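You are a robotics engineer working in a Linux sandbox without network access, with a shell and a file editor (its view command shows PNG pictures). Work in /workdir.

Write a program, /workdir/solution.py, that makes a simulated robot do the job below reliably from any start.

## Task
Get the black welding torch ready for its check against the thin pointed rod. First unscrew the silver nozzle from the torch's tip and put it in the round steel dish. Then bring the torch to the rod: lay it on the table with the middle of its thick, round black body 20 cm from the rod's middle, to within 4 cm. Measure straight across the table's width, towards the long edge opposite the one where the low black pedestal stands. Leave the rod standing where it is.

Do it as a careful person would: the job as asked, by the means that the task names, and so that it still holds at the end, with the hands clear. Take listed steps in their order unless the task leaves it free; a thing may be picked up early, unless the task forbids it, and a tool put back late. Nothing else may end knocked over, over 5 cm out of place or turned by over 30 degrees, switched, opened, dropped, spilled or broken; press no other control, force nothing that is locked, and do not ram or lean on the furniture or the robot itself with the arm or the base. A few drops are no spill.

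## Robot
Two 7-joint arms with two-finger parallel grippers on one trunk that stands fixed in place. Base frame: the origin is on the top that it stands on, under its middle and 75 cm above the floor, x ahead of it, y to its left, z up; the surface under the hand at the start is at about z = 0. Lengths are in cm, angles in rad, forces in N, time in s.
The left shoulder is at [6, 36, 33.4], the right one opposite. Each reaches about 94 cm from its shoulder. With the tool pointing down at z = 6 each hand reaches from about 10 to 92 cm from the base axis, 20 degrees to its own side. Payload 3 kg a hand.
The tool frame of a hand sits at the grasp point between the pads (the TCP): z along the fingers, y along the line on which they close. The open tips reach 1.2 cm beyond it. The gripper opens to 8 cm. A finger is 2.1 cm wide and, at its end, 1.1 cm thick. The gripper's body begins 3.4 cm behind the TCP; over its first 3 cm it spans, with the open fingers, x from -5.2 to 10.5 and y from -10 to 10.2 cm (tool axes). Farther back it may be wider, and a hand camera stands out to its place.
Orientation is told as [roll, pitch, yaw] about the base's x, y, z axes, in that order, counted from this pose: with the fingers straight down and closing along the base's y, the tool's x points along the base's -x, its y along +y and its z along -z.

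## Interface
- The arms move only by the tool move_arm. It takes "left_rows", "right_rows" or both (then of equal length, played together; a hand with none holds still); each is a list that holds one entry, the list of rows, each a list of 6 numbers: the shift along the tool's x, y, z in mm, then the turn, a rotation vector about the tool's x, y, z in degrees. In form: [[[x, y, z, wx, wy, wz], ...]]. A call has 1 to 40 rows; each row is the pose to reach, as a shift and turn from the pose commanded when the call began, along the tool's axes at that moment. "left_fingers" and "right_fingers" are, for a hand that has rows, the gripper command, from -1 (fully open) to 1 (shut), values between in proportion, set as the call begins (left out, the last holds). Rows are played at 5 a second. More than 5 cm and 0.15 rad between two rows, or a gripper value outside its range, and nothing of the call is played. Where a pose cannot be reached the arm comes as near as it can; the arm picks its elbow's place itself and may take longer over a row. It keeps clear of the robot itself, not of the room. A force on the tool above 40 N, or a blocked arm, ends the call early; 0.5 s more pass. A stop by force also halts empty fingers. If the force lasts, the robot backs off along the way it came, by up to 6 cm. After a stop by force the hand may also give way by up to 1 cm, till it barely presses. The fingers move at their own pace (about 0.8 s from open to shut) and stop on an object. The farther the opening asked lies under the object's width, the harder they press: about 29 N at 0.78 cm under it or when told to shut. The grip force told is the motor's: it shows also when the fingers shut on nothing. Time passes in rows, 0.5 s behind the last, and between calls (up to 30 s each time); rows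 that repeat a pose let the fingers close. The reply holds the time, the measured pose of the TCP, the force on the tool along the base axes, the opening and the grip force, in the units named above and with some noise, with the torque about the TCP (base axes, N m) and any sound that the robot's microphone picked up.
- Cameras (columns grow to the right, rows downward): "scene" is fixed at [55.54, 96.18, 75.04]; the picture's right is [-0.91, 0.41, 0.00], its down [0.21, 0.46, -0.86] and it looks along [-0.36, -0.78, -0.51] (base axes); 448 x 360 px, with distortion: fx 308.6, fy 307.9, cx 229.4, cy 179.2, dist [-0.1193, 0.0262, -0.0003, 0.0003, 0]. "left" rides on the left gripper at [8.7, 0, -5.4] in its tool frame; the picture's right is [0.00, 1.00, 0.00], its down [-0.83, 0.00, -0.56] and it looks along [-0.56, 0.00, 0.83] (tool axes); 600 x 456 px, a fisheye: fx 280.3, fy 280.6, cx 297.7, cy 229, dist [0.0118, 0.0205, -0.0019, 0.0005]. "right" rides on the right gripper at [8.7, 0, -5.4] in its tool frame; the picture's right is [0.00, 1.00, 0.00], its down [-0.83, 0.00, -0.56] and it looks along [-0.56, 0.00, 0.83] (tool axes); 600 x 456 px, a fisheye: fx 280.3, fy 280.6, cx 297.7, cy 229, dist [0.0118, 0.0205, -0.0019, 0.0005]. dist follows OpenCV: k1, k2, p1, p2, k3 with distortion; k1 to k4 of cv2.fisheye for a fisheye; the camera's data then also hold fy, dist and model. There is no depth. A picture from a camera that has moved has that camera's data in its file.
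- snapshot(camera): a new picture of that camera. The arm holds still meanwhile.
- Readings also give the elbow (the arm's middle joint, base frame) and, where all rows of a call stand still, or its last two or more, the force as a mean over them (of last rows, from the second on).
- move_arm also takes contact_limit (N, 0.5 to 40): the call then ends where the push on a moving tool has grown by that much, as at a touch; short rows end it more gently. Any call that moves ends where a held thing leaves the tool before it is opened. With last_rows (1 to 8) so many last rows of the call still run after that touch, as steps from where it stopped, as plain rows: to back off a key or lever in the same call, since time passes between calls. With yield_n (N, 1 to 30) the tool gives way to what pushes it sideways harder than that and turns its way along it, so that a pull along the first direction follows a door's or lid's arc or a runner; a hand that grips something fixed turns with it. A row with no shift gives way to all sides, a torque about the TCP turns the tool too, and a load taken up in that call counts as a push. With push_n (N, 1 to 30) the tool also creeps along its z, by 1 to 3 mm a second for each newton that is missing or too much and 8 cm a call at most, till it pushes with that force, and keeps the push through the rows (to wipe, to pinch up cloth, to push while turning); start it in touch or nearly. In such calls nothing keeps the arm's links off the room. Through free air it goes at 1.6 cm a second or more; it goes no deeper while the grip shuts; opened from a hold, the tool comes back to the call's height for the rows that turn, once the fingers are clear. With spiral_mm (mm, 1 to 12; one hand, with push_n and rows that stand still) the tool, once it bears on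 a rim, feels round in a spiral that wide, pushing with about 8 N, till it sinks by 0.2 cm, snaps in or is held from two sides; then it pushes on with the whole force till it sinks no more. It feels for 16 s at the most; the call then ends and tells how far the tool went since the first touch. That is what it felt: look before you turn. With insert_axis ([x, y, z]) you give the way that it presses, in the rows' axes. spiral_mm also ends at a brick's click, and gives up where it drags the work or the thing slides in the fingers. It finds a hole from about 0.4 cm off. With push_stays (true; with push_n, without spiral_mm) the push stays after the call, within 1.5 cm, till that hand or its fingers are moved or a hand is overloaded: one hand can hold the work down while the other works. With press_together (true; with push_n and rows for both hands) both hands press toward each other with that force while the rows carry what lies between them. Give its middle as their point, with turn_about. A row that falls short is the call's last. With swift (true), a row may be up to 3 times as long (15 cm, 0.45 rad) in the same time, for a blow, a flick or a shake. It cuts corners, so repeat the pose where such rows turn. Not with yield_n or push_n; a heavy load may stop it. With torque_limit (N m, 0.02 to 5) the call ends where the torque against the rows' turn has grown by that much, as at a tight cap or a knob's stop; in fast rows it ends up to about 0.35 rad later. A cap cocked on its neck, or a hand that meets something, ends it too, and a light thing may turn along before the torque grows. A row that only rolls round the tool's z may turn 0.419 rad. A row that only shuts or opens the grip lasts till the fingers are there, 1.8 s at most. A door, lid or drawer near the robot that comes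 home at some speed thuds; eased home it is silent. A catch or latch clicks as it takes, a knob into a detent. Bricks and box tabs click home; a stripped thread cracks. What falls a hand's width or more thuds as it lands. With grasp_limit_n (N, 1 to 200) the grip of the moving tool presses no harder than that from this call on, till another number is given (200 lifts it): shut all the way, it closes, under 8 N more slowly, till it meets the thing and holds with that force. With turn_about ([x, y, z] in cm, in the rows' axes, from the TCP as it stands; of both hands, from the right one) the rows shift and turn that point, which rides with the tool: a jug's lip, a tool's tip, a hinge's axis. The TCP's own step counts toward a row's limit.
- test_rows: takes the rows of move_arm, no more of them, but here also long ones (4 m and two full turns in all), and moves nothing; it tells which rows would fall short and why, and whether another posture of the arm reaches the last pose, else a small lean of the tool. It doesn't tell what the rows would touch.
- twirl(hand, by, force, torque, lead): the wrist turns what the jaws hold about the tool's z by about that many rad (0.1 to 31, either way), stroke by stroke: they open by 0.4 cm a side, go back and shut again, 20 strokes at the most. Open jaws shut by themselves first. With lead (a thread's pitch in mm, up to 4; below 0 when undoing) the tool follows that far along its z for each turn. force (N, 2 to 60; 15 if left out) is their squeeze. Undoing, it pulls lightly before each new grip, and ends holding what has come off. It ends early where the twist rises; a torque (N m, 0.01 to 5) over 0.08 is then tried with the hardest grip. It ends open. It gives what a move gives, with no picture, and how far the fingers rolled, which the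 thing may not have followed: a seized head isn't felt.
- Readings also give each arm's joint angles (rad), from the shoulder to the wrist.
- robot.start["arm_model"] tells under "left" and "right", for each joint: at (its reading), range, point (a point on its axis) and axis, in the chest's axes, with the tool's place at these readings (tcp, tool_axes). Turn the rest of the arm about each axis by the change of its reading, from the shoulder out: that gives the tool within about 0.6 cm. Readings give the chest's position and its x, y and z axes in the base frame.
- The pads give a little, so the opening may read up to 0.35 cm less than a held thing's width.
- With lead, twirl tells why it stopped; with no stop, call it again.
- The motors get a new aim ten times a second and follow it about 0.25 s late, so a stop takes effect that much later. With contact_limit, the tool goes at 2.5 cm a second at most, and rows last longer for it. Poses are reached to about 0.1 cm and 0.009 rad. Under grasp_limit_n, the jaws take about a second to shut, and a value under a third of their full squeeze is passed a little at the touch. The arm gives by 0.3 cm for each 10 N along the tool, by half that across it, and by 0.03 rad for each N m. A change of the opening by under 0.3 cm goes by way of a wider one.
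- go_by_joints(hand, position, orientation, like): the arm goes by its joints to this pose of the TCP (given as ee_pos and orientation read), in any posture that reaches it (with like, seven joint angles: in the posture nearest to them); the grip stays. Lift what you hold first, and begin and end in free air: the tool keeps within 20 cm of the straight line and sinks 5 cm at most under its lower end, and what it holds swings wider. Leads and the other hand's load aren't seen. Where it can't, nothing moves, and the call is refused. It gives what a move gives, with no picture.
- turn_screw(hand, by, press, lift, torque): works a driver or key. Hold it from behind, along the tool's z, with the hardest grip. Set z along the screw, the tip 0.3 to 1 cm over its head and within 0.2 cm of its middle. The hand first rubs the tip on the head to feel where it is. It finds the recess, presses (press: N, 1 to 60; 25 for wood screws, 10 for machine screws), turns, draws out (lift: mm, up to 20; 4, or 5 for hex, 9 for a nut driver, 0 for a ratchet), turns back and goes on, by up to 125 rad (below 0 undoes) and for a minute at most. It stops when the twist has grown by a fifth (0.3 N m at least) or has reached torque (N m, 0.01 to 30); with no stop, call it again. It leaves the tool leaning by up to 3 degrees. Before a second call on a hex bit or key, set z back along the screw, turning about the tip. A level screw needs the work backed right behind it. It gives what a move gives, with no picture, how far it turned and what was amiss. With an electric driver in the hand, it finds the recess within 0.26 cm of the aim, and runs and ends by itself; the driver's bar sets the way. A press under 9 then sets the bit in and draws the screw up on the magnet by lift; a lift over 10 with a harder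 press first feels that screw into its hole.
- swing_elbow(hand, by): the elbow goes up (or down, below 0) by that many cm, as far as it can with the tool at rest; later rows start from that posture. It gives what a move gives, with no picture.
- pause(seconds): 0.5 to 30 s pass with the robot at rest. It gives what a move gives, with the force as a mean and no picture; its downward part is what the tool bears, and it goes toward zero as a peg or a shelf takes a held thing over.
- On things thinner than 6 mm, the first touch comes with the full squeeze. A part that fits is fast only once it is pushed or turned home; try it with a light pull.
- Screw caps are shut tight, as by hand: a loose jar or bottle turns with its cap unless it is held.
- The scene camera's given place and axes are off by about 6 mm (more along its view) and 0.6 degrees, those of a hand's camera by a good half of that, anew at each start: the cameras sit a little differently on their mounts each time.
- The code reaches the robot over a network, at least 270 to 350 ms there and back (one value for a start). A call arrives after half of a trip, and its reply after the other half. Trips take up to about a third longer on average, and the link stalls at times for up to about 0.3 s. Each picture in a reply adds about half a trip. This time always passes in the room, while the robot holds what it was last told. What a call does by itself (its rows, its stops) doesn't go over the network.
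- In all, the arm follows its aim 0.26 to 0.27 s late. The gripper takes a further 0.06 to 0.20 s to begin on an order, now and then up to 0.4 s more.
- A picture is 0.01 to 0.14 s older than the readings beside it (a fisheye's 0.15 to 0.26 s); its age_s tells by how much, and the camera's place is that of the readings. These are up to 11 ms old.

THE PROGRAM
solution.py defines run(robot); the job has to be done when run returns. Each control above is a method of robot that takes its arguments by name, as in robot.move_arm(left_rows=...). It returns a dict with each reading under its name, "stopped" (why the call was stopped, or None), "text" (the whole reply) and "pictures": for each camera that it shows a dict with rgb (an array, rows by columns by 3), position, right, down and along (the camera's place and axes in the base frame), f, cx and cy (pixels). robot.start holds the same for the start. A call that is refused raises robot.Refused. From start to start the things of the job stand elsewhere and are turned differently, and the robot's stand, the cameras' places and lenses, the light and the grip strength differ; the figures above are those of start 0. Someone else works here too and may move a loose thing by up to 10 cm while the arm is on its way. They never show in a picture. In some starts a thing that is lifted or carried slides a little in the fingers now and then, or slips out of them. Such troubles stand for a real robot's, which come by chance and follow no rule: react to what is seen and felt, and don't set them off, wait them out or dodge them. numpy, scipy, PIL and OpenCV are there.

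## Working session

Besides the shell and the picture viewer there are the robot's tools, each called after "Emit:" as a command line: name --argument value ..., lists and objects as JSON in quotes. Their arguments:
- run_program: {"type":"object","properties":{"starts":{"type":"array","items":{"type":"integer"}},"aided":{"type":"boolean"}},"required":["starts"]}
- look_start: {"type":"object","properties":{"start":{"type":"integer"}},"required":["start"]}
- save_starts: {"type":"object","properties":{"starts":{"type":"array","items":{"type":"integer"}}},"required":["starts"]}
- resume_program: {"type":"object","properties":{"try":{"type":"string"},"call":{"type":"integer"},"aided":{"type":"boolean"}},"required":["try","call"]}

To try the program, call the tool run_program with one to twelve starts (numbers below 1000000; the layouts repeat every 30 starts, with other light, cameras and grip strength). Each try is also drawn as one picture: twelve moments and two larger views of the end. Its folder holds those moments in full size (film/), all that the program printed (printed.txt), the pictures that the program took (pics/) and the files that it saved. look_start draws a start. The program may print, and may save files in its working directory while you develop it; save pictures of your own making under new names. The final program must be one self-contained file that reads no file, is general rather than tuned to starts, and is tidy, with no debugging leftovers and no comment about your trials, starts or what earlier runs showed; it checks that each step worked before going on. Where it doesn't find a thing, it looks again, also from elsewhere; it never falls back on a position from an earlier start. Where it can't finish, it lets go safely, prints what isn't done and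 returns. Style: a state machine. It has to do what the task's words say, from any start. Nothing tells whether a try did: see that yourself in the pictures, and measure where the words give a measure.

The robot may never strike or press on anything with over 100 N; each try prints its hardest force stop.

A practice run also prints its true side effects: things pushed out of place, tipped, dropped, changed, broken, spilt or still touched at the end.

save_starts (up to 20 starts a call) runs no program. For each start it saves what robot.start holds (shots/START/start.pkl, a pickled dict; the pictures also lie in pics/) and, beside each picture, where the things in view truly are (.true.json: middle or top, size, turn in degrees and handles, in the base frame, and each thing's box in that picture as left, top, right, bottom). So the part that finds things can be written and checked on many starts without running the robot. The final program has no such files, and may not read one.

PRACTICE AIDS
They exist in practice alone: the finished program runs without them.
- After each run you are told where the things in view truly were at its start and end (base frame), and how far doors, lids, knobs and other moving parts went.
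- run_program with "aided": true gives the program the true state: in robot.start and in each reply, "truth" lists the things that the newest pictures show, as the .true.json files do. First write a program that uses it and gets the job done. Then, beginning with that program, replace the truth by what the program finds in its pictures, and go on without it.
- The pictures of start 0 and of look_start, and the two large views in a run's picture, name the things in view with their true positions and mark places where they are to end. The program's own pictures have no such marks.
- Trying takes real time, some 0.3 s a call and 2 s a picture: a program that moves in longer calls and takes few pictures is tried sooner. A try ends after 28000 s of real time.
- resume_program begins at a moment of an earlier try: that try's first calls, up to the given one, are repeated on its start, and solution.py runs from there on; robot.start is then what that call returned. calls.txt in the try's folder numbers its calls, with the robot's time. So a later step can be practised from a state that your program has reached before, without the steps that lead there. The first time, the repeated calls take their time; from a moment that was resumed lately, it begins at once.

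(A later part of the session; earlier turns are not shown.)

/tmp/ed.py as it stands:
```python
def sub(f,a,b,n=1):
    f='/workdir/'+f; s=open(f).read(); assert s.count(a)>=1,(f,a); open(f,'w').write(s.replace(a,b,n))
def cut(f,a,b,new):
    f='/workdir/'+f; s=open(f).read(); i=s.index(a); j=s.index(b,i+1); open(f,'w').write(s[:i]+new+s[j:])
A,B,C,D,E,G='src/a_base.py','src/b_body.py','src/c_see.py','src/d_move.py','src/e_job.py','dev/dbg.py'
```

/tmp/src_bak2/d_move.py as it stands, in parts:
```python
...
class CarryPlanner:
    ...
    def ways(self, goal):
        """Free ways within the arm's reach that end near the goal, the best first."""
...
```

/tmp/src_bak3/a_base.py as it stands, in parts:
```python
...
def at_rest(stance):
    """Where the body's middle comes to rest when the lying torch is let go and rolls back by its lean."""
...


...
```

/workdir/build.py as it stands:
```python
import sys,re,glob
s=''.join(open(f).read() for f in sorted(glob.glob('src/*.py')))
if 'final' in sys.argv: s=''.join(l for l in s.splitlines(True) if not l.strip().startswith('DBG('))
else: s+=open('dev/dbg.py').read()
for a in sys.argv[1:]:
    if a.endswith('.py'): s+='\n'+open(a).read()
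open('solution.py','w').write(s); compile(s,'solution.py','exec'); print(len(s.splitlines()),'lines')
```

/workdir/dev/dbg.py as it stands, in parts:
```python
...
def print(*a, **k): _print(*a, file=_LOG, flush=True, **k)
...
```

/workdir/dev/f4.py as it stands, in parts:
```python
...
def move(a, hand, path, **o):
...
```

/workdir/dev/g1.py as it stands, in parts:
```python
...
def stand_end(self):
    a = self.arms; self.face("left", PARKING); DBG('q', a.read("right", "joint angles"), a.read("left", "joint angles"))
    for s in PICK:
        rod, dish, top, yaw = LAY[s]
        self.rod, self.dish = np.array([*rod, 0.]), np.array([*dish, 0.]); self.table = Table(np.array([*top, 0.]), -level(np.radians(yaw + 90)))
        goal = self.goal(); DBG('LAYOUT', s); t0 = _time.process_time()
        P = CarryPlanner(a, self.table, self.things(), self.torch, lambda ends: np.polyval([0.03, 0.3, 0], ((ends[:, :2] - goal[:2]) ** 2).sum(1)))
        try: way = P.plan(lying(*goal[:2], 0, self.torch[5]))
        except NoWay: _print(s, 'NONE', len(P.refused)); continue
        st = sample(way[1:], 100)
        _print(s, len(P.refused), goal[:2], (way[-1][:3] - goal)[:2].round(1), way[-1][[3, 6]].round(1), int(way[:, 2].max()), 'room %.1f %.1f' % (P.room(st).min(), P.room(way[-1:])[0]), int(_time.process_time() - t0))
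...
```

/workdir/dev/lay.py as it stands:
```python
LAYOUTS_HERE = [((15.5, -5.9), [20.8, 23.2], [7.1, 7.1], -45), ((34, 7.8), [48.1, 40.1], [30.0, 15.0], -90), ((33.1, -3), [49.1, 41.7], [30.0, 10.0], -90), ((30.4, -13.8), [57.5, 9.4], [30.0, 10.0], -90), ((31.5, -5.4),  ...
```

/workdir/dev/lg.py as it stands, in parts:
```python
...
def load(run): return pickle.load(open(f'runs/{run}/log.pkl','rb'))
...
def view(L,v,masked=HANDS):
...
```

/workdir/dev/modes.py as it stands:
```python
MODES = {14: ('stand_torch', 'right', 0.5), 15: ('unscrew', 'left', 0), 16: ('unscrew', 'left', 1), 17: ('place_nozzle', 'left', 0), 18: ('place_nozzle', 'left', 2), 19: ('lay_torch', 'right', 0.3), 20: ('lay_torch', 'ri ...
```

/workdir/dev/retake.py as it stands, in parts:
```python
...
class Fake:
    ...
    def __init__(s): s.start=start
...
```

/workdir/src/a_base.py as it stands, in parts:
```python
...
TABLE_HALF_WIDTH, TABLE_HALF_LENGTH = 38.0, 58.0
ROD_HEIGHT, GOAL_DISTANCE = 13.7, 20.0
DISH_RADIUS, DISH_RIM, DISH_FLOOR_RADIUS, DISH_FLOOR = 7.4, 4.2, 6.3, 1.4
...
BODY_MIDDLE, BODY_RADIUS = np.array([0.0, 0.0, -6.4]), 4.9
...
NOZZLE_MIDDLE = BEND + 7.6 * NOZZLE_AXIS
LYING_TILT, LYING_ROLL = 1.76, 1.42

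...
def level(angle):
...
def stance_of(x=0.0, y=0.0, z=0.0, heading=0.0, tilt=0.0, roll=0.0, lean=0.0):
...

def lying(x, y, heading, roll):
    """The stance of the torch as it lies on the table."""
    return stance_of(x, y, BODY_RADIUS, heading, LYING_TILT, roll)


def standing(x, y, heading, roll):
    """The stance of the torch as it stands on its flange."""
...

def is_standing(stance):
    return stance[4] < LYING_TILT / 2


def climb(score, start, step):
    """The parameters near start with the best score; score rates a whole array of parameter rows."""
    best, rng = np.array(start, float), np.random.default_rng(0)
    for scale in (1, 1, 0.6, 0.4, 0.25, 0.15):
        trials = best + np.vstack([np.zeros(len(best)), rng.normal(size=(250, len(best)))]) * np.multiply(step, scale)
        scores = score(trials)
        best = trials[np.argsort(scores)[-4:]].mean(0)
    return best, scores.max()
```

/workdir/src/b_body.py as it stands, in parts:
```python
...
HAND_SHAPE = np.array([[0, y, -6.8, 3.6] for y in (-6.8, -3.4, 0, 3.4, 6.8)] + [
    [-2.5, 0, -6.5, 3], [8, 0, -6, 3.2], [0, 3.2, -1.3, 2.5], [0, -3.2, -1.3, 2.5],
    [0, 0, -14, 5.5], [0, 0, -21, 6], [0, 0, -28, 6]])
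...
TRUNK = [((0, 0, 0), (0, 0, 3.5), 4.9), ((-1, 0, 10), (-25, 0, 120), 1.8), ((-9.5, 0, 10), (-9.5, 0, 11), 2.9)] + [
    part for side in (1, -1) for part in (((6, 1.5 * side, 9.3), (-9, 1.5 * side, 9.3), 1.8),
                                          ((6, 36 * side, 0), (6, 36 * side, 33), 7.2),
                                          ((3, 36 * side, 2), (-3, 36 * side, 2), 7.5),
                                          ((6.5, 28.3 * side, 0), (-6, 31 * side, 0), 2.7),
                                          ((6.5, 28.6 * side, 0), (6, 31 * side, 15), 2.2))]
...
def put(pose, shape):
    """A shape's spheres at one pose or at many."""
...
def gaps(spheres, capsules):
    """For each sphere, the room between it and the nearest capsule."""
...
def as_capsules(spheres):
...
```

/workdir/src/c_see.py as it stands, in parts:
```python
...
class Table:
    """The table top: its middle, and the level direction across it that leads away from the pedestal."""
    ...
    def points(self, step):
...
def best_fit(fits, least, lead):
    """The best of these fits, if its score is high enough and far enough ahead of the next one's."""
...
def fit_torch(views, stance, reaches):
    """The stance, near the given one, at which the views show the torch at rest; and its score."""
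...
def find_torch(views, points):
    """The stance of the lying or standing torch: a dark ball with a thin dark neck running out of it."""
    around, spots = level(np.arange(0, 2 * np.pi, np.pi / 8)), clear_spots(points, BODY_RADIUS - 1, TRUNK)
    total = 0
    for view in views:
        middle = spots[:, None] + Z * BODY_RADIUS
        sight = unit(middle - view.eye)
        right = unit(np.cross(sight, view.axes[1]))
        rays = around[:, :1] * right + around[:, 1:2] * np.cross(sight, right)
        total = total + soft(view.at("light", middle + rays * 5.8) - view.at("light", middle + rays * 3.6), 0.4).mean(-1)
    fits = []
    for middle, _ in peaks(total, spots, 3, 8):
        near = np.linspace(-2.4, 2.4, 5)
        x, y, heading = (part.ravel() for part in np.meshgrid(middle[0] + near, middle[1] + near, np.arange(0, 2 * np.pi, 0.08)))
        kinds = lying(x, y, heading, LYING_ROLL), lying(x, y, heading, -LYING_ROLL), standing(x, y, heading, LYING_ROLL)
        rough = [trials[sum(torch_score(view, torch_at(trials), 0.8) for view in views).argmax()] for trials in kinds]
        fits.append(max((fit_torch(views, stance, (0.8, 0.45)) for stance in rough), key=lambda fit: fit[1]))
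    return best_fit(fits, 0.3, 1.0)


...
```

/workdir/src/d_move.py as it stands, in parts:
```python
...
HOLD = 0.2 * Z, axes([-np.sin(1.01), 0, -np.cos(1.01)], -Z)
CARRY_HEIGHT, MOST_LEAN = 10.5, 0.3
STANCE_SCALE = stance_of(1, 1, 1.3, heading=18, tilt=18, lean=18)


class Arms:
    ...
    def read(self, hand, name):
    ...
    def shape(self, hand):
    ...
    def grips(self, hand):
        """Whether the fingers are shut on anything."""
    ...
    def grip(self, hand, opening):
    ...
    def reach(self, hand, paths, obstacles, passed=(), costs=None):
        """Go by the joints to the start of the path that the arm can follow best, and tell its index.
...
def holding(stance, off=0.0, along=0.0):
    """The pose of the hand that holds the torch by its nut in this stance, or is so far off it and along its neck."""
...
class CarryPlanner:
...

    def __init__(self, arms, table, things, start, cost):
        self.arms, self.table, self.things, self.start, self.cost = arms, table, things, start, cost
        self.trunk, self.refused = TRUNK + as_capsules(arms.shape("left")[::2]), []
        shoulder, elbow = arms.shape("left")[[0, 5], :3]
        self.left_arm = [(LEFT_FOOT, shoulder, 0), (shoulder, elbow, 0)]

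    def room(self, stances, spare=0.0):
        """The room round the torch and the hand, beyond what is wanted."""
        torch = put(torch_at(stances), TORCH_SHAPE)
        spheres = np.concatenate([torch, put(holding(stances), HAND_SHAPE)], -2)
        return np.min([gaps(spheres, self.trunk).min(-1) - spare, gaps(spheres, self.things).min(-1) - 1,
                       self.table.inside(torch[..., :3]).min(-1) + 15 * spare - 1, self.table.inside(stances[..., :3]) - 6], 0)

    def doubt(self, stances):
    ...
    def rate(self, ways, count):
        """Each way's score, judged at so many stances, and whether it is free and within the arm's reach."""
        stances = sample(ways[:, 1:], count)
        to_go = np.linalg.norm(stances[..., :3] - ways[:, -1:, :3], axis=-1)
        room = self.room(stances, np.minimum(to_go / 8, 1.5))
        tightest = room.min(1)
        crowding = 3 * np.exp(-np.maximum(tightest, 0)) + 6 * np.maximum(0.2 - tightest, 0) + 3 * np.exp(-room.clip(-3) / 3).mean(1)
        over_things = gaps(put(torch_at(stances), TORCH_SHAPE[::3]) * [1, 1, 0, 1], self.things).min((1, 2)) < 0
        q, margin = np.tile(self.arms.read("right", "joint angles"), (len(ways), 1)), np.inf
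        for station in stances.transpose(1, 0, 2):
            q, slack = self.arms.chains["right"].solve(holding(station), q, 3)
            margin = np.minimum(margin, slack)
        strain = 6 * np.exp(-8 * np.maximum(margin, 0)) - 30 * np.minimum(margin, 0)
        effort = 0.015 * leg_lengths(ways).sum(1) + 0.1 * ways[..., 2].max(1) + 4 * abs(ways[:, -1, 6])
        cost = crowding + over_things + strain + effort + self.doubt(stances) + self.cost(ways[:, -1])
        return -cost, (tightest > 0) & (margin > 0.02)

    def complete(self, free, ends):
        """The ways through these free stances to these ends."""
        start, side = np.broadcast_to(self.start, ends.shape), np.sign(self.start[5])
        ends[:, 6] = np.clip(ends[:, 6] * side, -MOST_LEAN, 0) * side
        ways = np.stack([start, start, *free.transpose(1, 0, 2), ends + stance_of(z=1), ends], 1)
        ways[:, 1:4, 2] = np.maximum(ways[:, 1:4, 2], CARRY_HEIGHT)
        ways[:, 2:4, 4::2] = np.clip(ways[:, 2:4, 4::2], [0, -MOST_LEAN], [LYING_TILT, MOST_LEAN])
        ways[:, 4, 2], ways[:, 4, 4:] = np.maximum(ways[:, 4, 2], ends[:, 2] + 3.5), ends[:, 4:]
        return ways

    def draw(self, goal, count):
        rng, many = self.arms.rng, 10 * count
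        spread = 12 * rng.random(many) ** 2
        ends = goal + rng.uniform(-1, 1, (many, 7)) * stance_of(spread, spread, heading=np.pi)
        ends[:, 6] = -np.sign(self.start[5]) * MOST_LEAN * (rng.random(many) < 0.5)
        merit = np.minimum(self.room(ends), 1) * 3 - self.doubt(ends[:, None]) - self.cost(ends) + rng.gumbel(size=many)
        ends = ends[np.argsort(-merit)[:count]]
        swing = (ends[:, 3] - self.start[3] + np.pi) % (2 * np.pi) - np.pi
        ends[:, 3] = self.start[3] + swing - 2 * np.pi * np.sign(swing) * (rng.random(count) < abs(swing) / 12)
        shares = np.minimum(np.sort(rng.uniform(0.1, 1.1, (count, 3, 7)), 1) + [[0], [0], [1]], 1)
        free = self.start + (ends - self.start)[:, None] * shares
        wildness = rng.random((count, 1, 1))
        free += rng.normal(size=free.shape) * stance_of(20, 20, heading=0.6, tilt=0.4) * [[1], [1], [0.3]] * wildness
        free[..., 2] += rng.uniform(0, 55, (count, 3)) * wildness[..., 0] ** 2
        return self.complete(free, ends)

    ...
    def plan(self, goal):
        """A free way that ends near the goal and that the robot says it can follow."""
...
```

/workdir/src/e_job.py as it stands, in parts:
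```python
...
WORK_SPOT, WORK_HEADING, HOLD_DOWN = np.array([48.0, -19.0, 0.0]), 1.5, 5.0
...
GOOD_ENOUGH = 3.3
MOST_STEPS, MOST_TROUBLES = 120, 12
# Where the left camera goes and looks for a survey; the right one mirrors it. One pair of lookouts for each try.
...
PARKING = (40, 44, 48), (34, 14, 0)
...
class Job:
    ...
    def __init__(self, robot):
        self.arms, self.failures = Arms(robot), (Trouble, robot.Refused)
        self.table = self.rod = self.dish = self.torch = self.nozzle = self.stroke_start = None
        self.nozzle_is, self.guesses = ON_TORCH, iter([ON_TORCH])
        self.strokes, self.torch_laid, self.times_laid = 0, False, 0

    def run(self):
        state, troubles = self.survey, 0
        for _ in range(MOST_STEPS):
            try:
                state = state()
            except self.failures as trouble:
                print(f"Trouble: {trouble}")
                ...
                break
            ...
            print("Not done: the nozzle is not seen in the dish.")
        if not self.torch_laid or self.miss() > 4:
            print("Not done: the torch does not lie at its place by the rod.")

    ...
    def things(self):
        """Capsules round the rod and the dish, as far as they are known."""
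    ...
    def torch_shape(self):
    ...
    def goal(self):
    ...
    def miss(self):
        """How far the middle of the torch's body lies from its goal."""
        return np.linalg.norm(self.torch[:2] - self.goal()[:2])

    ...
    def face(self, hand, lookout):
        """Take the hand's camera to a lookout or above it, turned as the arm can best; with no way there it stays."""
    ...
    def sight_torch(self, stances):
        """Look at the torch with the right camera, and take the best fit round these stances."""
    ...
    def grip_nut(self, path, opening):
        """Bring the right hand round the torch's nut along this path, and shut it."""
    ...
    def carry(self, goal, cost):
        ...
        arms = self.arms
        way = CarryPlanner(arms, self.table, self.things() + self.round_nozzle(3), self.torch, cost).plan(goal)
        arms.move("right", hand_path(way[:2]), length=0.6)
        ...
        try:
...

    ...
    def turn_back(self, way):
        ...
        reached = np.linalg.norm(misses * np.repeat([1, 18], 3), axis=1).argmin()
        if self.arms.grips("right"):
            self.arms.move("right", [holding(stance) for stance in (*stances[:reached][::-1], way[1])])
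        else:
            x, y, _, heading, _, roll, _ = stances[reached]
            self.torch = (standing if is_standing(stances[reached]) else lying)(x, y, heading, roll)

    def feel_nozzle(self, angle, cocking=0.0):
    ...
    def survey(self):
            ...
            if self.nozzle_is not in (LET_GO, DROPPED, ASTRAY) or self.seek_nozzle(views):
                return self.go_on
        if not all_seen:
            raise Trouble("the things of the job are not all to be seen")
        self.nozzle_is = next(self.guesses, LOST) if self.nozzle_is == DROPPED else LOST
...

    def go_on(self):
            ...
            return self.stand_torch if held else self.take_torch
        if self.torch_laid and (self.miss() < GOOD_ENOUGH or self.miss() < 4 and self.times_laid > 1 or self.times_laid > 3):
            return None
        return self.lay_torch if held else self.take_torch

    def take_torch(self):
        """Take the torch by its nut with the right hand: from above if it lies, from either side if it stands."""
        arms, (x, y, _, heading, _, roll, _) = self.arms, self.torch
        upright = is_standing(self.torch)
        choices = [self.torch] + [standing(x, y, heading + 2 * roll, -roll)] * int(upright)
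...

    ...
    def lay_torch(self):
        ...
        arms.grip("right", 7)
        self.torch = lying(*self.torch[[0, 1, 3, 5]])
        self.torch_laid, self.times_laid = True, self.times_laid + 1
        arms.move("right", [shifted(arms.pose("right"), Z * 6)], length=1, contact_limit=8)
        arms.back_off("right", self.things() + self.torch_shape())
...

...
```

```bash
cd /workdir && python3 - <<'EOF'
exec(open('/tmp/ed.py').read())
# stance helpers
sub(A,'''def is_standing(stance):''','''def leaned(stance, lean):
    """The same pose of the torch, for a hand that takes it rolled by lean about its neck."""
    return stance + stance_of(roll=-lean, lean=lean)


def is_standing(stance):''')
# planner
sub(D,'''    def __init__(self, arms, table, things, start, cost):
        self.arms, self.table, self.things, self.start, self.cost = arms, table, things, start, cost
        self.trunk, self.refused = TRUNK + as_capsules(arms.shape("left")[::2]), []
''','''    def __init__(self, arms, table, things, start, cost, refused):
        self.arms, self.table, self.things, self.start, self.cost = arms, table, things, start, cost
        self.trunk, self.refused = TRUNK + as_capsules(arms.shape("left")[::2]), list(refused)
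''')
sub(D,'''        spheres = np.concatenate([torch, put(holding(stances), HAND_SHAPE)], -2)
        return np.min([gaps(spheres, self.trunk).min(-1) - spare, gaps(spheres, self.things).min(-1) - 1,
''','''        spheres = np.concatenate([torch, put(holding(stances), HAND_SHAPE)], -2)
        wanted = np.minimum(np.linalg.norm((stances - self.start)[..., :2], axis=-1) / 5 - PADDING, 1)
        return np.min([gaps(spheres, self.trunk).min(-1) - spare, gaps(spheres, self.things).min(-1) - wanted,
''')
sub(D,'CARRY_HEIGHT, MOST_LEAN = 10.5, 0.3','CARRY_HEIGHT, MOST_LEAN = 10.5, 0.3\n# The capsules round the things are this much wider than needed, which only a hand at the torch may use up.\nPADDING = 0.9')
sub(D,'''4 * abs(ways[:, -1, 6])''','''4 * (LYING_ROLL - abs(ways[:, -1, 5:].sum(1)))''')
sub(D,'''        ends[:, 6] = np.clip(ends[:, 6] * side, -MOST_LEAN, 0) * side
''','''        ends[:, 6] = np.clip(ends[:, 5:].sum(1) * side, LYING_ROLL - MOST_LEAN, LYING_ROLL) * side - ends[:, 5]
''')
sub(D,'''        ends[:, 6] = -np.sign(self.start[5]) * MOST_LEAN * (rng.random(many) < 0.5)
''','''        ends[:, 6] = np.sign(goal[5]) * (LYING_ROLL - MOST_LEAN * (rng.random(many) < 0.5)) - goal[5]
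''')
sub(D,'''[0, -MOST_LEAN], [LYING_TILT, MOST_LEAN])''','''[0, -2 * MOST_LEAN], [LYING_TILT, 2 * MOST_LEAN])''')
# job
sub(E,'''        self.strokes, self.torch_laid, self.times_laid = 0, False, 0
''','''        self.strokes, self.times_laid, self.blocked = 0, 0, []
''')
sub(E,'''        if not self.torch_laid or self.miss() > 4:''','''        if self.miss() > GOAL_TOLERANCE:''')
sub(A,'ROD_HEIGHT, GOAL_DISTANCE = 13.7, 20.0','ROD_HEIGHT, GOAL_DISTANCE, GOAL_TOLERANCE = 13.7, 20.0, 4.0')
sub(E,'''        """How far the middle of the torch's body lies from its goal."""
''','''        """How far the middle of the torch's body lies from its goal; endless unless it lies free on the table."""
        if self.torch is None or is_standing(self.torch) or self.arms.grips("right"):
            return np.inf
''')
sub(E,'''        if self.torch_laid and (self.miss() < GOOD_ENOUGH or self.miss() < 4 and self.times_laid > 1 or self.times_laid > 3):
''','''        if self.miss() < (GOAL_TOLERANCE if self.times_laid > 1 else GOOD_ENOUGH) or self.times_laid == MOST_LAYINGS:
''')
sub(E,'MOST_STEPS, MOST_TROUBLES = 120, 12','MOST_STEPS, MOST_TROUBLES, MOST_LAYINGS = 120, 12, 4')
sub(E,'''self.torch, cost).plan(goal)''','''self.torch, cost, self.blocked).plan(goal)''')
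sub(E,'''        if self.arms.grips("right"):
            self.arms.move("right", [holding(stance) for stance in (*stances[:reached][::-1], way[1])])
        else:
            x, y, _, heading, _, roll, _ = stances[reached]
            self.torch = (standing if is_standing(stances[reached]) else lying)(x, y, heading, roll)
''','''        if self.arms.grips("right"):
            self.blocked.append(stances[reached])
            self.arms.move("right", [holding(stance) for stance in (*stances[:reached][::-1], way[1])])
        else:
            self.torch = at_rest(stances[reached])
''')
sub(A,'''def climb(''','''def at_rest(stance):
    """The stance in which the torch comes to rest from this one."""
    x, y, _, heading, _, roll, _ = stance
    return (standing if is_standing(stance) else lying)(x, y, heading, np.copysign(LYING_ROLL, roll))


def climb(''')
cut(E,'''        arms, (x, y, _, heading, _, roll, _) = self.arms, self.torch
        upright''','''        return self.go_on

    def stand_torch''','''        arms, upright = self.arms, is_standing(self.torch)
        x, y, _, heading, _, roll, _ = at_rest(self.torch)
        if upright:
            holds = [standing(x, y, heading, roll), standing(x, y, heading + 2 * roll, -roll)]
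        else:
            holds = [leaned(lying(x, y, heading, roll), lean) for lean in (0, -MOST_LEAN, MOST_LEAN)]
        choices = [(hold, away) for hold in holds for away in ((20, 7), (14, 2))]
        self.face("left", PARKING)
        arms.grip("right", 8)
        hold, _ = choices[arms.reach("right", [[holding(hold, *away), holding(hold, 9), holding(hold)] for hold, away in choices],
                                     [(a, b, radius - PADDING) for a, b, radius in self.things()], self.torch_shape(),
                                     [abs(hold[6]) - 0.2 * np.cos(hold[3] - WORK_HEADING) - away[0] / 20 for hold, away in choices])]
        self.sight_torch([hold] if upright else [hold, hold - stance_of(roll=2 * roll)])
        arms.move("right", [holding(self.torch, 9)])
        self.sight_torch([self.torch])
        self.grip_nut([holding(self.torch, 6), holding(self.torch)], 6.5)
''')
sub(E,'''        self.torch = lying(*self.torch[[0, 1, 3, 5]])
        self.torch_laid, self.times_laid = True, self.times_laid + 1
''','''        self.torch, self.times_laid = at_rest(self.torch), self.times_laid + 1
''')
EOF
grep -n "torch_laid" src/*.py; sed -i 's/\*\* 2).sum(1)))$/** 2).sum(1)), [])/' dev/g1.py; python3 build.py dev/lay.py dev/modes.py dev/f4.py
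```

```text
1423 lines
```

```bash
cd /workdir && cat > dev/modes.py <<'EOF'
MODES = {14: ('stand_torch', 'right', 0.2), 19: ('lay_torch', 'right', 0.3), 20: ('lay_torch', 'right', 0.75), 2: ('lay_torch', 'right', 0.5), 16: ('lay_torch', 'right', 0.6), 21: ('lay_torch', 'right', 0.2)}
EOF
python3 build.py dev/lay.py dev/modes.py dev/f4.py
```

```text
1423 lines
```

Emit:
run_program --starts '[353,344,349,350,362,376,381]' --aided true

```text
start 353: the program ran to its end; ended at 392 s after 165 calls; force stops 0; side effects: none; picture: runs/072_start353/film.png
truly, at the start (base frame, cm): welding torch middle [51.9, -21.4, 3.9], turned -19.0 degrees; gas nozzle middle [47.4, -5.9, 1.1], turned -19.0 degrees; steel parts dish middle [52.6, 44.2, 2.1], turned 24.0 degrees; welding table top top [30.0, 15.0, 0.0], turned -90.0 degrees; thin pointed rod middle [41.8, 9.3, 6.9], turned -78.0 degrees; contact tip middle [53.6, 41.9, 1.7], turned 114.0 degrees; contact tip middle [52.9, 43.5, 1.7], turned 119.0 degrees; contact tip middle [52.2, 45.0, 1.7], turned 124.0 degrees; contact tip middle [51.6, 46.6, 1.7], turned 129.0 degrees
truly, at the end (base frame, cm): welding torch middle [29.0, 13.7, 3.2], turned -82.0 degrees; gas nozzle middle [56.5, 44.9, 2.4], turned 0.0 degrees; steel parts dish middle [52.6, 44.2, 2.1], turned 24.0 degrees; welding table top top [30.0, 15.0, 0.0], turned -90.0 degrees; thin pointed rod middle [41.8, 9.3, 6.9], turned -78.0 degrees; contact tip middle [52.2, 45.0, 1.7], turned 124.0 degrees; contact tip middle [51.6, 46.6, 1.7], turned 129.0 degrees
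MODE 23 None
Trouble: the right arm was stopped: stopped in row 14 (right hand): the held thing left the tool; the commande
    check [21.2   9.43  4.9   0.89  1.76  1.42  0.  ] [41.99  9.06  0.  ] 0.59

start 344: the program ran to its end; ended at 483 s after 202 calls; force stops 0; side effects: none; picture: runs/072_start344/film.png
truly, at the start (base frame, cm): welding torch middle [51.9, -26.4, 3.9], turned -19.0 degrees; gas nozzle middle [47.4, -10.9, 1.1], turned -19.0 degrees; steel parts dish middle [52.1, 45.6, 2.1], turned 154.0 degrees; welding table top top [30.0, 10.0, 0.0], turned -90.0 degrees; contact tip middle [51.0, 43.3, 1.7], turned -101.0 degrees; thin pointed rod middle [34.1, -2.2, 6.9], turned -78.0 degrees; contact tip middle [51.7, 44.8, 1.7], turned -106.0 degrees; contact tip middle [52.5, 46.3, 1.7], turned -111.0 degrees; contact tip middle [53.2, 47.8, 1.7], turned -116.0 degrees
truly, at the end (base frame, cm): welding torch middle [14.3, 6.8, 5.4], turned -149.0 degrees; gas nozzle middle [55.0, 44.7, 2.4], turned -25.0 degrees; steel parts dish middle [52.1, 45.6, 2.1], turned 154.0 degrees; welding table top top [30.0, 10.0, 0.0], turned -90.0 degrees; thin pointed rod middle [34.1, -2.2, 6.9], turned -78.0 degrees; contact tip middle [51.0, 43.2, 1.7], turned -101.0 degrees; contact tip middle [51.7, 44.8, 1.7], turned -106.0 degrees; contact tip middle [52.5, 46.3, 1.7], turned -111.0 degrees; contact tip middle [53.2, 47.8, 1.7], turned -116.0 degrees
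MODE 14 ('stand_torch', 'right', 0.2)
    SOUND 21 heard: thud
Trouble: test drop
    SOUND 168 heard: thud
Trouble: the right arm was stopped: stopped in row 34 (right hand): the held thing left the tool; the commande
    check [14.64 -2.48  4.9   1.32  1.76 -1.42  0.  ] [33.98 -2.28  0.  ] 0.57

start 349: the program ran to its end; ended at 437 s after 177 calls; force stops 0; side effects: none; picture: runs/072_start349/film.png
truly, at the start (base frame, cm): welding torch middle [51.9, -26.4, 3.9], turned -19.0 degrees; gas nozzle middle [47.4, -10.9, 1.1], turned -19.0 degrees; steel parts dish middle [56.7, 11.9, 2.1], turned 100.0 degrees; welding table top top [30.0, 10.0, 0.0], turned -90.0 degrees; contact tip middle [55.8, 11.7, 1.7], turned -160.0 degrees; contact tip middle [57.5, 12.0, 1.7], turned -165.0 degrees; contact tip middle [54.1, 11.5, 1.7], turned -155.0 degrees; contact tip middle [59.2, 12.3, 1.7], turned -170.0 degrees; thin pointed rod middle [41.8, 6.0, 6.9], turned -78.0 degrees
truly, at the end (base frame, cm): welding torch middle [24.1, -2.6, 3.8], turned 175.0 degrees; gas nozzle middle [56.4, 14.8, 2.4], turned -80.0 degrees; steel parts dish middle [56.7, 11.9, 2.1], turned 100.0 degrees; welding table top top [30.0, 10.0, 0.0], turned -90.0 degrees; thin pointed rod middle [41.8, 6.0, 6.9], turned -78.0 degrees; contact tip middle [54.1, 11.5, 1.7], turned -155.0 degrees; contact tip middle [55.8, 11.8, 1.7], turned -160.0 degrees; contact tip middle [57.5, 12.1, 1.7], turned -165.0 degrees; contact tip middle [59.2, 12.4, 1.7], turned -170.0 degrees
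MODE 19 ('lay_torch', 'right', 0.3)
Trouble: test drop
    check [21.89  6.31  4.9  -0.95  1.76  1.42  0.  ] [41.87  6.09  0.  ] 0.25

start 350: the program ran to its end; ended at 445 s after 195 calls; force stops 0; side effects: none; picture: runs/072_start350/film.png
truly, at the start (base frame, cm): welding torch middle [51.9, -26.4, 3.9], turned -19.0 degrees; gas nozzle middle [47.4, -10.9, 1.1], turned -19.0 degrees; steel parts dish middle [44.3, 37.2, 2.1], turned 39.0 degrees; welding table top top [30.0, 10.0, 0.0], turned -90.0 degrees; contact tip middle [45.9, 35.3, 1.7], turned 129.0 degrees; contact tip middle [44.8, 36.6, 1.7], turned 134.0 degrees; contact tip middle [43.7, 37.9, 1.7], turned 139.0 degrees; contact tip middle [42.7, 39.2, 1.7], turned 144.0 degrees; thin pointed rod middle [39.1, 2.9, 6.9], turned -78.0 degrees
truly, at the end (base frame, cm): welding torch middle [27.3, 13.2, 2.8], turned 177.0 degrees; gas nozzle middle [45.9, 40.1, 2.4], turned 40.0 degrees; steel parts dish middle [44.3, 37.2, 2.1], turned 39.0 degrees; welding table top top [30.0, 10.0, 0.0], turned -90.0 degrees; thin pointed rod middle [39.1, 2.9, 6.9], turned -78.0 degrees; contact tip middle [45.9, 35.3, 1.7], turned 129.0 degrees; contact tip middle [44.8, 36.6, 1.7], turned 134.0 degrees; contact tip middle [43.7, 37.9, 1.7], turned 139.0 degrees; contact tip middle [42.7, 39.2, 1.7], turned 144.0 degrees
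MODE 20 ('lay_torch', 'right', 0.75)
    SOUND 136 heard: thud
Trouble: test drop
Trouble: the right hand does not get round the torch's nut
Trouble: the right hand does not get round the torch's nut
Trouble: the right hand does not get round the torch's nut
Not done: the torch does not lie at its place by the rod.

start 362: the program ran to its end; ended at 412 s after 169 calls; force stops 0; side effects: none; picture: runs/072_start362/film.png
truly, at the start (base frame, cm): welding torch middle [51.9, -26.4, 3.9], turned -19.0 degrees; gas nozzle middle [47.4, -10.9, 1.1], turned -19.0 degrees; steel parts dish middle [49.1, 41.7, 2.1], turned 82.0 degrees; welding table top top [30.0, 10.0, 0.0], turned -90.0 degrees; contact tip middle [51.6, 41.4, 1.7], turned 172.0 degrees; contact tip middle [49.9, 41.6, 1.7], turned 177.0 degrees; contact tip middle [48.2, 41.8, 1.7], turned -178.0 degrees; thin pointed rod middle [33.1, -3.0, 6.9], turned -78.0 degrees; contact tip middle [46.5, 42.1, 1.7], turned -173.0 degrees
truly, at the end (base frame, cm): welding torch middle [13.0, 6.4, 4.6], turned -153.0 degrees; gas nozzle middle [50.6, 44.3, 2.4], turned 56.0 degrees; steel parts dish middle [49.1, 41.7, 2.1], turned 82.0 degrees; welding table top top [30.0, 10.0, 0.0], turned -90.0 degrees; thin pointed rod middle [33.1, -3.0, 6.9], turned -78.0 degrees; contact tip middle [46.5, 42.1, 1.7], turned -173.0 degrees; contact tip middle [48.2, 41.8, 1.7], turned -178.0 degrees
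MODE 2 ('lay_torch', 'right', 0.5)
    SOUND 137 heard: thud, thud
Trouble: test drop
    check [14.01 -2.76  4.9   1.33  1.76 -1.42  0.  ] [32.98 -2.83  0.  ] 1.14

start 376: the program ran to its end; ended at 411 s after 179 calls; force stops 0; side effects: torch was dropped, not set down; picture: runs/072_start376/film.png
truly, at the start (base frame, cm): welding torch middle [51.9, -31.4, 3.9], turned -19.0 degrees; gas nozzle middle [47.4, -15.9, 1.1], turned -19.0 degrees; steel parts dish middle [28.5, 28.7, 2.1], turned 125.0 degrees; welding table top top [30.0, 5.0, 0.0], turned -90.0 degrees; thin pointed rod middle [40.2, -8.2, 6.9], turned -78.0 degrees
truly, at the end (base frame, cm): welding torch middle [48.3, -9.0, 3.8], turned -52.0 degrees; gas nozzle middle [28.3, 31.7, 2.4], turned -89.0 degrees; steel parts dish middle [28.5, 28.7, 2.1], turned 125.0 degrees; welding table top top [30.0, 5.0, 0.0], turned -90.0 degrees; contact tip middle [30.1, 29.6, 1.7], turned -139.0 degrees; contact tip middle [29.2, 29.2, 1.7], turned -140.0 degrees; contact tip middle [27.8, 28.2, 1.7], turned -135.0 degrees; contact tip middle [26.4, 27.2, 1.7], turned -130.0 degrees
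MODE 16 ('lay_torch', 'right', 0.6)
    SOUND 141 heard: thud
Trouble: test drop
Trouble: the right arm finds no free way
Trouble: the right arm finds no free way
Trouble: the right arm finds no free way
Not done: the torch does not lie at its place by the rod.

start 381: the program ran to its end; ended at 411 s after 172 calls; force stops 1, the hardest at 44 N; side effects: none; picture: runs/072_start381/film.png
truly, at the start (base frame, cm): welding torch middle [51.9, -26.4, 3.9], turned -19.0 degrees; gas nozzle middle [47.4, -10.9, 1.1], turned -19.0 degrees; steel parts dish middle [59.5, 38.5, 2.1], turned 75.0 degrees; welding table top top [30.0, 10.0, 0.0], turned -90.0 degrees; contact tip middle [61.9, 37.8, 1.7], turned 165.0 degrees; contact tip middle [60.3, 38.3, 1.7], turned 170.0 degrees; contact tip middle [58.6, 38.7, 1.7], turned 175.0 degrees; contact tip middle [57.0, 39.2, 1.7], turned 180.0 degrees
truly, at the end (base frame, cm): welding torch middle [25.2, 10.1, 3.8], turned -61.0 degrees; gas nozzle middle [61.0, 40.5, 2.4], turned -105.0 degrees; steel parts dish middle [59.5, 38.5, 2.1], turned 75.0 degrees; welding table top top [30.0, 10.0, 0.0], turned -90.0 degrees; thin pointed rod middle [39.1, 3.7, 6.9], turned -78.0 degrees; contact tip middle [60.3, 38.3, 1.7], turned 170.0 degrees; contact tip middle [61.9, 37.8, 1.7], turned 165.0 degrees
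MODE 21 ('lay_torch', 'right', 0.2)
Trouble: the right arm was stopped: stopped in row 6 (right hand): the force on the tool passed its limit at 4
    check [19.04  3.12  4.9   1.21  1.76  1.42  0.  ] [39.02  3.41  0.  ] 0.55
```

```bash
cd /workdir && f(){ echo "## $1"; awk "/== $2/{f=1} f" runs/072_start$1/log.txt | grep -v "^    *reach\|fit \|test \|pull\|stroke\|drawn\|back off\|gas nozzle" | head -$3 | cut -c1-190; }; f 353 lay_torch 32; f 344 lay_torch 32; f 381 lay_torch 12; f 350 lay_torch 26
```

```text
## 353
== lay_torch call 124 t 271.9
    carry [[39.4, -9.8, 10.5, 2.0, 1.0], [19.4, -4.1, 10.5, 1.2, 1.4], [22.4, 8.5, 8.4, 1.2, 1.8]] [22.21  9.26  4.9   1.24  1.76  1.42  0.  ] score -3.09 291
    lifted [  0.2  -1.3 -12.8] [0.01 0.18 0.01] 3.62
    carried [ 0.7  2.  -5.5] [-0.05  0.02 -0.03] 3.48
    stop 129 move_arm stopped in row 5 (right hand): the force on the tool changed by as much as was asked; the 
    touched [ 0.37 -0.43  3.06] [ 0.2  0.3 -1.3] 3.49
    stop 130 move_arm stopped in row 5 (right hand): the force on the tool changed by as much as was asked; the 
    touched [ 0.36 -0.12  2.7 ] [-0.7 -1.6 -1.5] 3.49
    stop 131 move_arm stopped in row 14 (right hand): the held thing left the tool; the commanded pose is now th
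Trouble: the right arm was stopped: stopped in row 14 (right hand): the held thing left the tool; the commanded pose is now the measured one
== recover call 131 t 306.4
== survey call 135 t 316.9
      TRUE welding torch [30.2  8.2  3.2] -57.0 102
== take_torch call 144 t 329.1
    sight [25.08  1.11  4.9   1.33  1.76  1.42  0.  ] 0.73 moved [ 0.23  0.22  0.   -0.08]
    sight [25.02  1.06  4.9   1.33  1.76  1.42  0.  ] 0.65 moved [-0.06 -0.06  0.   -0.  ]
    stop 151 move_arm stopped in row 20 (right hand): the force on the tool changed by as much as was asked; the
    at nut [-0.01  0.22  0.38] [-1.3 -0.6  3. ]
    shut [ 4.64  2.59 -3.21] 3.6 20.1
== lay_torch call 152 t 352.1
    carry [[23.0, 0.7, 10.5, 1.3, 1.7], [20.2, 7.0, 10.5, 1.0, 1.7], [19.2, 12.0, 8.4, 0.8, 1.8]] [21.37  9.44  4.9   0.9   1.76  1.42  0.  ] score -3.77 278
    lifted [  0.8  -0.2 -11.9] [ 0.03 -0.79  0.01] 3.6
    carried [ -0.6   0.  -12.4] [-0.   -0.76  0.02] 3.6
    stop 156 move_arm stopped in row 14 (right hand): the force on the tool changed by as much as was asked; the
    touched [-0.17  0.06  0.94] [-1.2 -1.2 -7.6] 3.6
      bear [-1.2 -1.2 -7.6] [25.25 14.56  4.6 ]
      bear [-2.   0.7 -4.6] [25.3  14.54  4.58]
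== check call 162 t 390.1
      TRUE welding torch [29.  13.7  3.2] -82.0 102
    sight [21.2   9.43  4.9   0.89  1.76  1.42  0.  ] 0.67 moved [-0.17 -0.01  0.   -0.  ]
    check [21.2   9.43  4.9   0.89  1.76  1.42  0.  ] [41.99  9.06  0.  ] 0.59
## 344
== lay_torch call 164 t 367.5
    carry [[57.4, -17.1, 15.1, 1.9, 0.0], [46.5, -13.6, 19.1, 1.4, 1.0], [20.4, -7.6, 20.8, 1.6, 1.8]] [14.54 -2.5   4.9   1.31  1.76  1.42  0.  ] score -4.9 292
    lifted [  0.   -0.4 -12.6] [-0.02  0.04 -0.01] 3.6
    stop 168 move_arm stopped in row 34 (right hand): the held thing left the tool; the commanded pose is now th
    SOUND 168 heard: thud
Trouble: the right arm was stopped: stopped in row 34 (right hand): the held thing left the tool; the commanded pose is now the measured one
== recover call 168 t 397.5
== survey call 170 t 402.3
      TRUE welding torch [18.6  8.8  5.4] -142.0 72
== take_torch call 179 t 416.1
    REFUSED 182 go_by_joints it found no way there; nothing moved
    REFUSED 183 go_by_joints it found no way there; nothing moved
    sight [20.04 -0.33  4.9   1.45  1.76 -1.42  0.  ] 0.54 moved [0.03 0.2  0.   0.02]
    sight [20.04 -0.35  4.9   1.45  1.76 -1.42  0.  ] 0.47 moved [ 0.   -0.02  0.    0.  ]
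    at nut [ 0.14  0.03 -0.06] [ 0.2  0.1 -0.6]
    shut [-1.3   0.7  -2.02] 3.61 42.9
== lay_torch call 189 t 441.2
    carry [[20.9, 2.0, 10.5, 1.4, 1.8], [22.9, 1.8, 10.5, 1.3, 1.8], [18.6, -3.1, 8.6, 1.4, 1.8]] [14.59 -2.71  4.9   1.32  1.76 -1.42  0.  ] score -2.52 285
    lifted [ -0.5  -0.4 -12.7] [-0.01 -0.72  0.02] 3.61
    carried [  0.8   0.4 -12.6] [ 0.   -0.73  0.  ] 3.61
    stop 193 move_arm stopped in row 21 (right hand): the force on the tool changed by as much as was asked; the
    touched [ 0.02 -0.03  0.36] [ -0.7   1.3 -11. ] 3.61
      bear [ -0.7   1.3 -11. ] [16.19  3.55  4.02]
== check call 199 t 480.5
      TRUE welding torch [14.3  6.8  5.4] -149.0 73
    sight [14.64 -2.48  4.9   1.32  1.76 -1.42  0.  ] 0.55 moved [ 0.05  0.23  0.   -0.  ]
    check [14.64 -2.48  4.9   1.32  1.76 -1.42  0.  ] [33.98 -2.28  0.  ] 0.57
## 381
== lay_torch call 130 t 283.6
    carry [[38.5, -11.1, 14.5, 2.1, 0.2], [22.8, 0.7, 13.3, 1.7, 1.4], [20.6, 4.5, 8.4, 1.2, 1.8]] [19.45  3.64  4.9   1.24  1.76  1.42  0.  ] score -3.53 293
    lifted [  0.3   0.7 -12.6] [-0.03  0.03 -0.04] 3.6
   DROPPED BY TEST [ 41.27 -12.92  19.78]
    stop 137 move_arm stopped in row 6 (right hand): the force on the tool passed its limit at 44 N (the reading
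Trouble: the right arm was stopped: stopped in row 6 (right hand): the force on the tool passed its limit at 44 N (the readings are from after the stop); the commanded pose is now the measur
== recover call 137 t 311.9
== survey call 141 t 322.5
      TRUE welding torch [ 46.  -14.1  14.8] 39.0 42
== take_torch call 150 t 337.3
    sight [ 43.45 -16.54   6.65   2.99   0.     1.42   0.  ] 0.66 moved [-0.03 -0.11  0.    0.51]
    sight [ 41.91 -15.26   6.65   1.93   0.     1.42   0.  ] 0.63 moved [-1.54  1.28  0.   -0.55]
## 350
== lay_torch call 131 t 282.3
    carry [[49.7, -11.3, 12.9, 1.8, 0.4], [51.3, -12.9, 17.1, 0.9, 0.7], [18.2, -8.5, 17.1, 1.6, 1.8]] [19.21  2.79  4.9   1.09  1.76  1.42  0.  ] score -4.06 282
    lifted [ -1.   -0.4 -12.4] [ 0.    0.09 -0.  ] 3.64
    SOUND 136 heard: thud
   DROPPED BY TEST [35.88 -4.79 19.05]
== recover call 137 t 312.7
== survey call 141 t 323.2
      TRUE welding torch [27.2 13.1  3.3] 176.0 107
== take_torch call 150 t 335.1
    sight [22.77  4.93  4.9   0.72  1.76 -1.42  0.  ] 0.62 moved [-0.28 -0.18  0.   -0.03]
    sight [22.82  5.09  4.9   0.72  1.76 -1.42  0.  ] 0.61 moved [0.06 0.16 0.   0.  ]
    stop 157 move_arm stopped in row 17 (right hand): the force on the tool changed by as much as was asked; the
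    at nut [0.25 0.19 1.64] [-0.4 -0.1  0.2]
Trouble: the right hand does not get round the torch's nut
== recover call 157 t 354.7
== survey call 160 t 365.3
    no way [0.72 0.73 0.73] [2.05 2.05 2.69] [-1.18 -1.1  -0.69]
== take_torch call 168 t 375.5
    sight [23.01  5.16  4.9   0.72  1.76  1.42  0.  ] 0.62 moved [-0.19 -0.09  0.   -0.  ]
    sight [22.98  5.31  4.9   0.71  1.76  1.42  0.  ] 0.64 moved [-0.02  0.15  0.   -0.01]
    stop 175 move_arm stopped in row 17 (right hand): the force on the tool changed by as much as was asked; the
    at nut [0.4  0.33 1.61] [-0.9 -0.3  0.9]
Trouble: the right hand does not get round the torch's nut
== recover call 175 t 394.7
== survey call 178 t 405.4
    no way [0.72 0.72 0.72] [2.53 2.53 3.09] [-0.63 -0.5  -0.38]
```

```bash
cd /workdir && python3 - <<'EOF'
exec(open('/tmp/ed.py').read())
sub(A,'''def lying(x, y, heading, roll):
    """The stance of the torch as it lies on the table."""
    return stance_of(x, y, BODY_RADIUS, heading, LYING_TILT, roll)
''','''def resting_tilt(roll):
    """The neck's tilt when the torch lies on its body and on its bend or, rolled over farther, on its tip."""
    return LYING_TILT + 0.23 * np.minimum(np.cos(roll) - np.cos(LYING_ROLL), 0.08)


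def lying(x, y, heading, roll):
    """The stance of the torch as it lies on the table."""
    return stance_of(x, y, BODY_RADIUS, heading, resting_tilt(roll), roll)
''')
cut(A,'def at_rest(','def climb(','''def at_rest(stance):
    """The stance in which the torch comes to rest from this one."""
    x, y, _, heading, _, roll, lean = stance
    return (standing if is_standing(stance) else lying)(x, y, heading, roll + lean)


''')
sub(D,'''4 * (LYING_ROLL - abs(ways[:, -1, 5:].sum(1)))''','''4 * abs(ways[:, -1, 6])''')
sub(D,'''        ends[:, 6] = np.clip(ends[:, 5:].sum(1) * side, LYING_ROLL - MOST_LEAN, LYING_ROLL) * side - ends[:, 5]
''','''        ends[:, 6] = np.clip(ends[:, 6] * side, -MOST_LEAN, 0) * side
        ends[:, 4] = 0 if is_standing(ends[0]) else resting_tilt(ends[:, 5:].sum(1))
''')
sub(D,'''        ends[:, 6] = np.sign(goal[5]) * (LYING_ROLL - MOST_LEAN * (rng.random(many) < 0.5)) - goal[5]
''','''        ends[:, 6] = -np.sign(goal[5]) * MOST_LEAN * (rng.random(many) < 0.5)
''')
sub(D,'''[0, -2 * MOST_LEAN], [LYING_TILT, 2 * MOST_LEAN])''','''[0, -MOST_LEAN], [LYING_TILT, MOST_LEAN])''')
sub(C,'''    return best_fit(fits, 0.3, 1.0)
''','''    stance = best_fit(fits, 0.3, 1.0)
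    if stance is None or is_standing(stance):
        return stance
    rolled = [fit_torch(views, lying(*stance[[0, 1, 3]], side * (LYING_ROLL + k * FACET)), (0.45, 0.3))
              for side in (1, -1) for k in range(-2, 3)]
    DBG('  rolls', np.array([score for _, score in rolled]))
    return max(rolled, key=lambda fit: fit[1] - 0.03 * abs(abs(fit[0][5]) - LYING_ROLL))[0]
''')
sub(A,'LYING_TILT, LYING_ROLL = 1.76, 1.42','LYING_TILT, LYING_ROLL, FACET = 1.76, 1.42, 0.3')
EOF
cat > /tmp/rolls.py <<'EOF'
exec(open('dev/lg.py').read()); exec(open('dev/lay.py').read())
import itertools
def DBG(*a):
    if 'rolls' in a[0]: print(a[1],end=' ')
for run,first in [(r,0) for r in sys.argv[2:]] if sys.argv[1]=='first' else [(r,1) for r in sys.argv[2:]]:
    L=load(run); l=int(run.split('start')[1])%30; _,_,top,yaw=LAYOUTS_HERE[l]; T=Table(np.array([*top,0.]),-level(np.radians(yaw+90)))
    groups=[list(g) for k,g in itertools.groupby(L['views'],key=lambda v:v['state']) if k=='survey']
    for g in (groups[1:] if first else groups[:1]):
        g=g[:5]
        if len(g)<5 or g[1]['camera']!='right': continue
        t=[t for v in g for t in (v['truth'] or []) if t['name']=='welding torch']
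        t0=time.time(); s=find_torch([view(L,v) for v in g],T.points(0.7)); print(run[9:],s[[0,1,3,5]],t[0].get('tilt') if t else None,'%.1fs'%(time.time()-t0))
EOF
python3 /tmp/rolls.py later 072_start353 072_start344 072_start349 072_start350 072_start362 072_start376 071_start353 070_start349 070_start350; python3 /tmp/rolls.py first $(ls runs | grep "^068\|^071\|066_start300\|066_start330")
```

```text
[0.53 0.51 0.55 0.41 0.39 0.48 0.48 0.48 0.37 0.34] 344 [ 49.99 -30.21   1.95   1.42] 92 5.4s
[0.33 0.35 0.36 0.38 0.46 0.41 0.43 0.43 0.47 0.54] 350 [23.25  5.23  0.73 -2.02] 110 5.4s
[0.33 0.34 0.36 0.37 0.47 0.41 0.42 0.42 0.47 0.55] 350 [23.26  5.26  0.73 -2.02] 110 5.5s
[0.54 0.56 0.58 0.43 0.35 0.49 0.5  0.5  0.38 0.34] 300 [54.69 -9.67  2.75  1.42] 92 5.4s
[0.55 0.57 0.56 0.44 0.38 0.5  0.5  0.48 0.36 0.34] 331 [ 51.9  -30.66   1.97   1.42] 92 5.5s
[0.54 0.57 0.58 0.47 0.43 0.5  0.51 0.5  0.39 0.38] 332 [ 51.92 -35.77   1.96   1.42] 92 5.5s
[0.49 0.48 0.5  0.43 0.43 0.43 0.44 0.43 0.39 0.4 ] 333 [ 51.72 -35.52   1.97   1.42] 92 5.7s
[0.5  0.51 0.53 0.51 0.49 0.45 0.44 0.44 0.44 0.44] 334 [ 51.89 -35.46   1.96   1.42] 92 5.6s
[0.42 0.43 0.43 0.43 0.32 0.38 0.38 0.37 0.36 0.29] 335 [ 51.71 -30.94   1.96   1.42] 92 5.6s
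[0.53 0.52 0.52 0.53 0.46 0.48 0.47 0.47 0.45 0.39] 336 [ 51.93 -35.65   2.04   1.42] 92 5.4s
[0.53 0.53 0.56 0.51 0.44 0.46 0.46 0.46 0.41 0.38] 337 [ 51.93 -35.58   1.97   1.42] 92 5.4s
[0.54 0.56 0.57 0.5  0.43 0.49 0.48 0.48 0.42 0.38] 338 [ 51.69 -30.45   1.97   1.42] 92 5.5s
[0.42 0.43 0.45 0.47 0.43 0.39 0.39 0.39 0.4  0.39] 339 [ 51.58 -35.5    2.02   1.72] 92 5.5s
[0.51 0.51 0.51 0.43 0.37 0.47 0.47 0.45 0.36 0.33] 340 [ 51.87 -40.56   1.97   1.42] 92 5.5s
[0.41 0.44 0.44 0.41 0.4  0.37 0.36 0.36 0.36 0.35] 341 [ 51.64 -40.37   1.97   1.42] 92 5.6s
[0.56 0.57 0.61 0.53 0.42 0.5  0.5  0.5  0.44 0.38] 342 [ 46.82 -35.66   1.97   1.42] 92 5.7s
[0.55 0.57 0.58 0.47 0.43 0.51 0.51 0.5  0.39 0.38] 332 [ 51.9  -35.78   1.96   1.42] 92 5.8s
[0.41 0.43 0.45 0.46 0.34 0.39 0.38 0.39 0.38 0.33] 346 [ 51.93 -40.63   1.97   1.42] 92 5.5s
[0.5  0.53 0.53 0.39 0.36 0.47 0.46 0.45 0.34 0.33] 351 [ 51.9  -35.58   1.97   1.42] 92 5.4s
[0.48 0.46 0.52 0.48 0.45 0.41 0.41 0.41 0.41 0.4 ] 353 [ 51.86 -30.3    1.97   1.42] 92 5.2s
[0.4  0.44 0.45 0.41 0.33 0.37 0.37 0.38 0.35 0.3 ] 354 [ 51.76 -30.68   1.97   1.42] 92 5.3s
[0.45 0.46 0.45 0.43 0.4  0.4  0.41 0.37 0.36 0.34] 355 [ 51.64 -35.42   1.94   1.12] 92 5.4s
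[0.45 0.46 0.46 0.36 0.34 0.4  0.4  0.41 0.34 0.32] 356 [ 52.01 -35.53   1.97   1.42] 92 5.6s
[0.49 0.48 0.49 0.41 0.4  0.42 0.43 0.41 0.35 0.35] 357 [ 51.83 -40.28   1.96   1.42] 92 5.6s
[0.39 0.4  0.4  0.4  0.34 0.36 0.35 0.35 0.33 0.31] 358 [ 51.31 -30.52   2.     1.42] 92 5.5s
```

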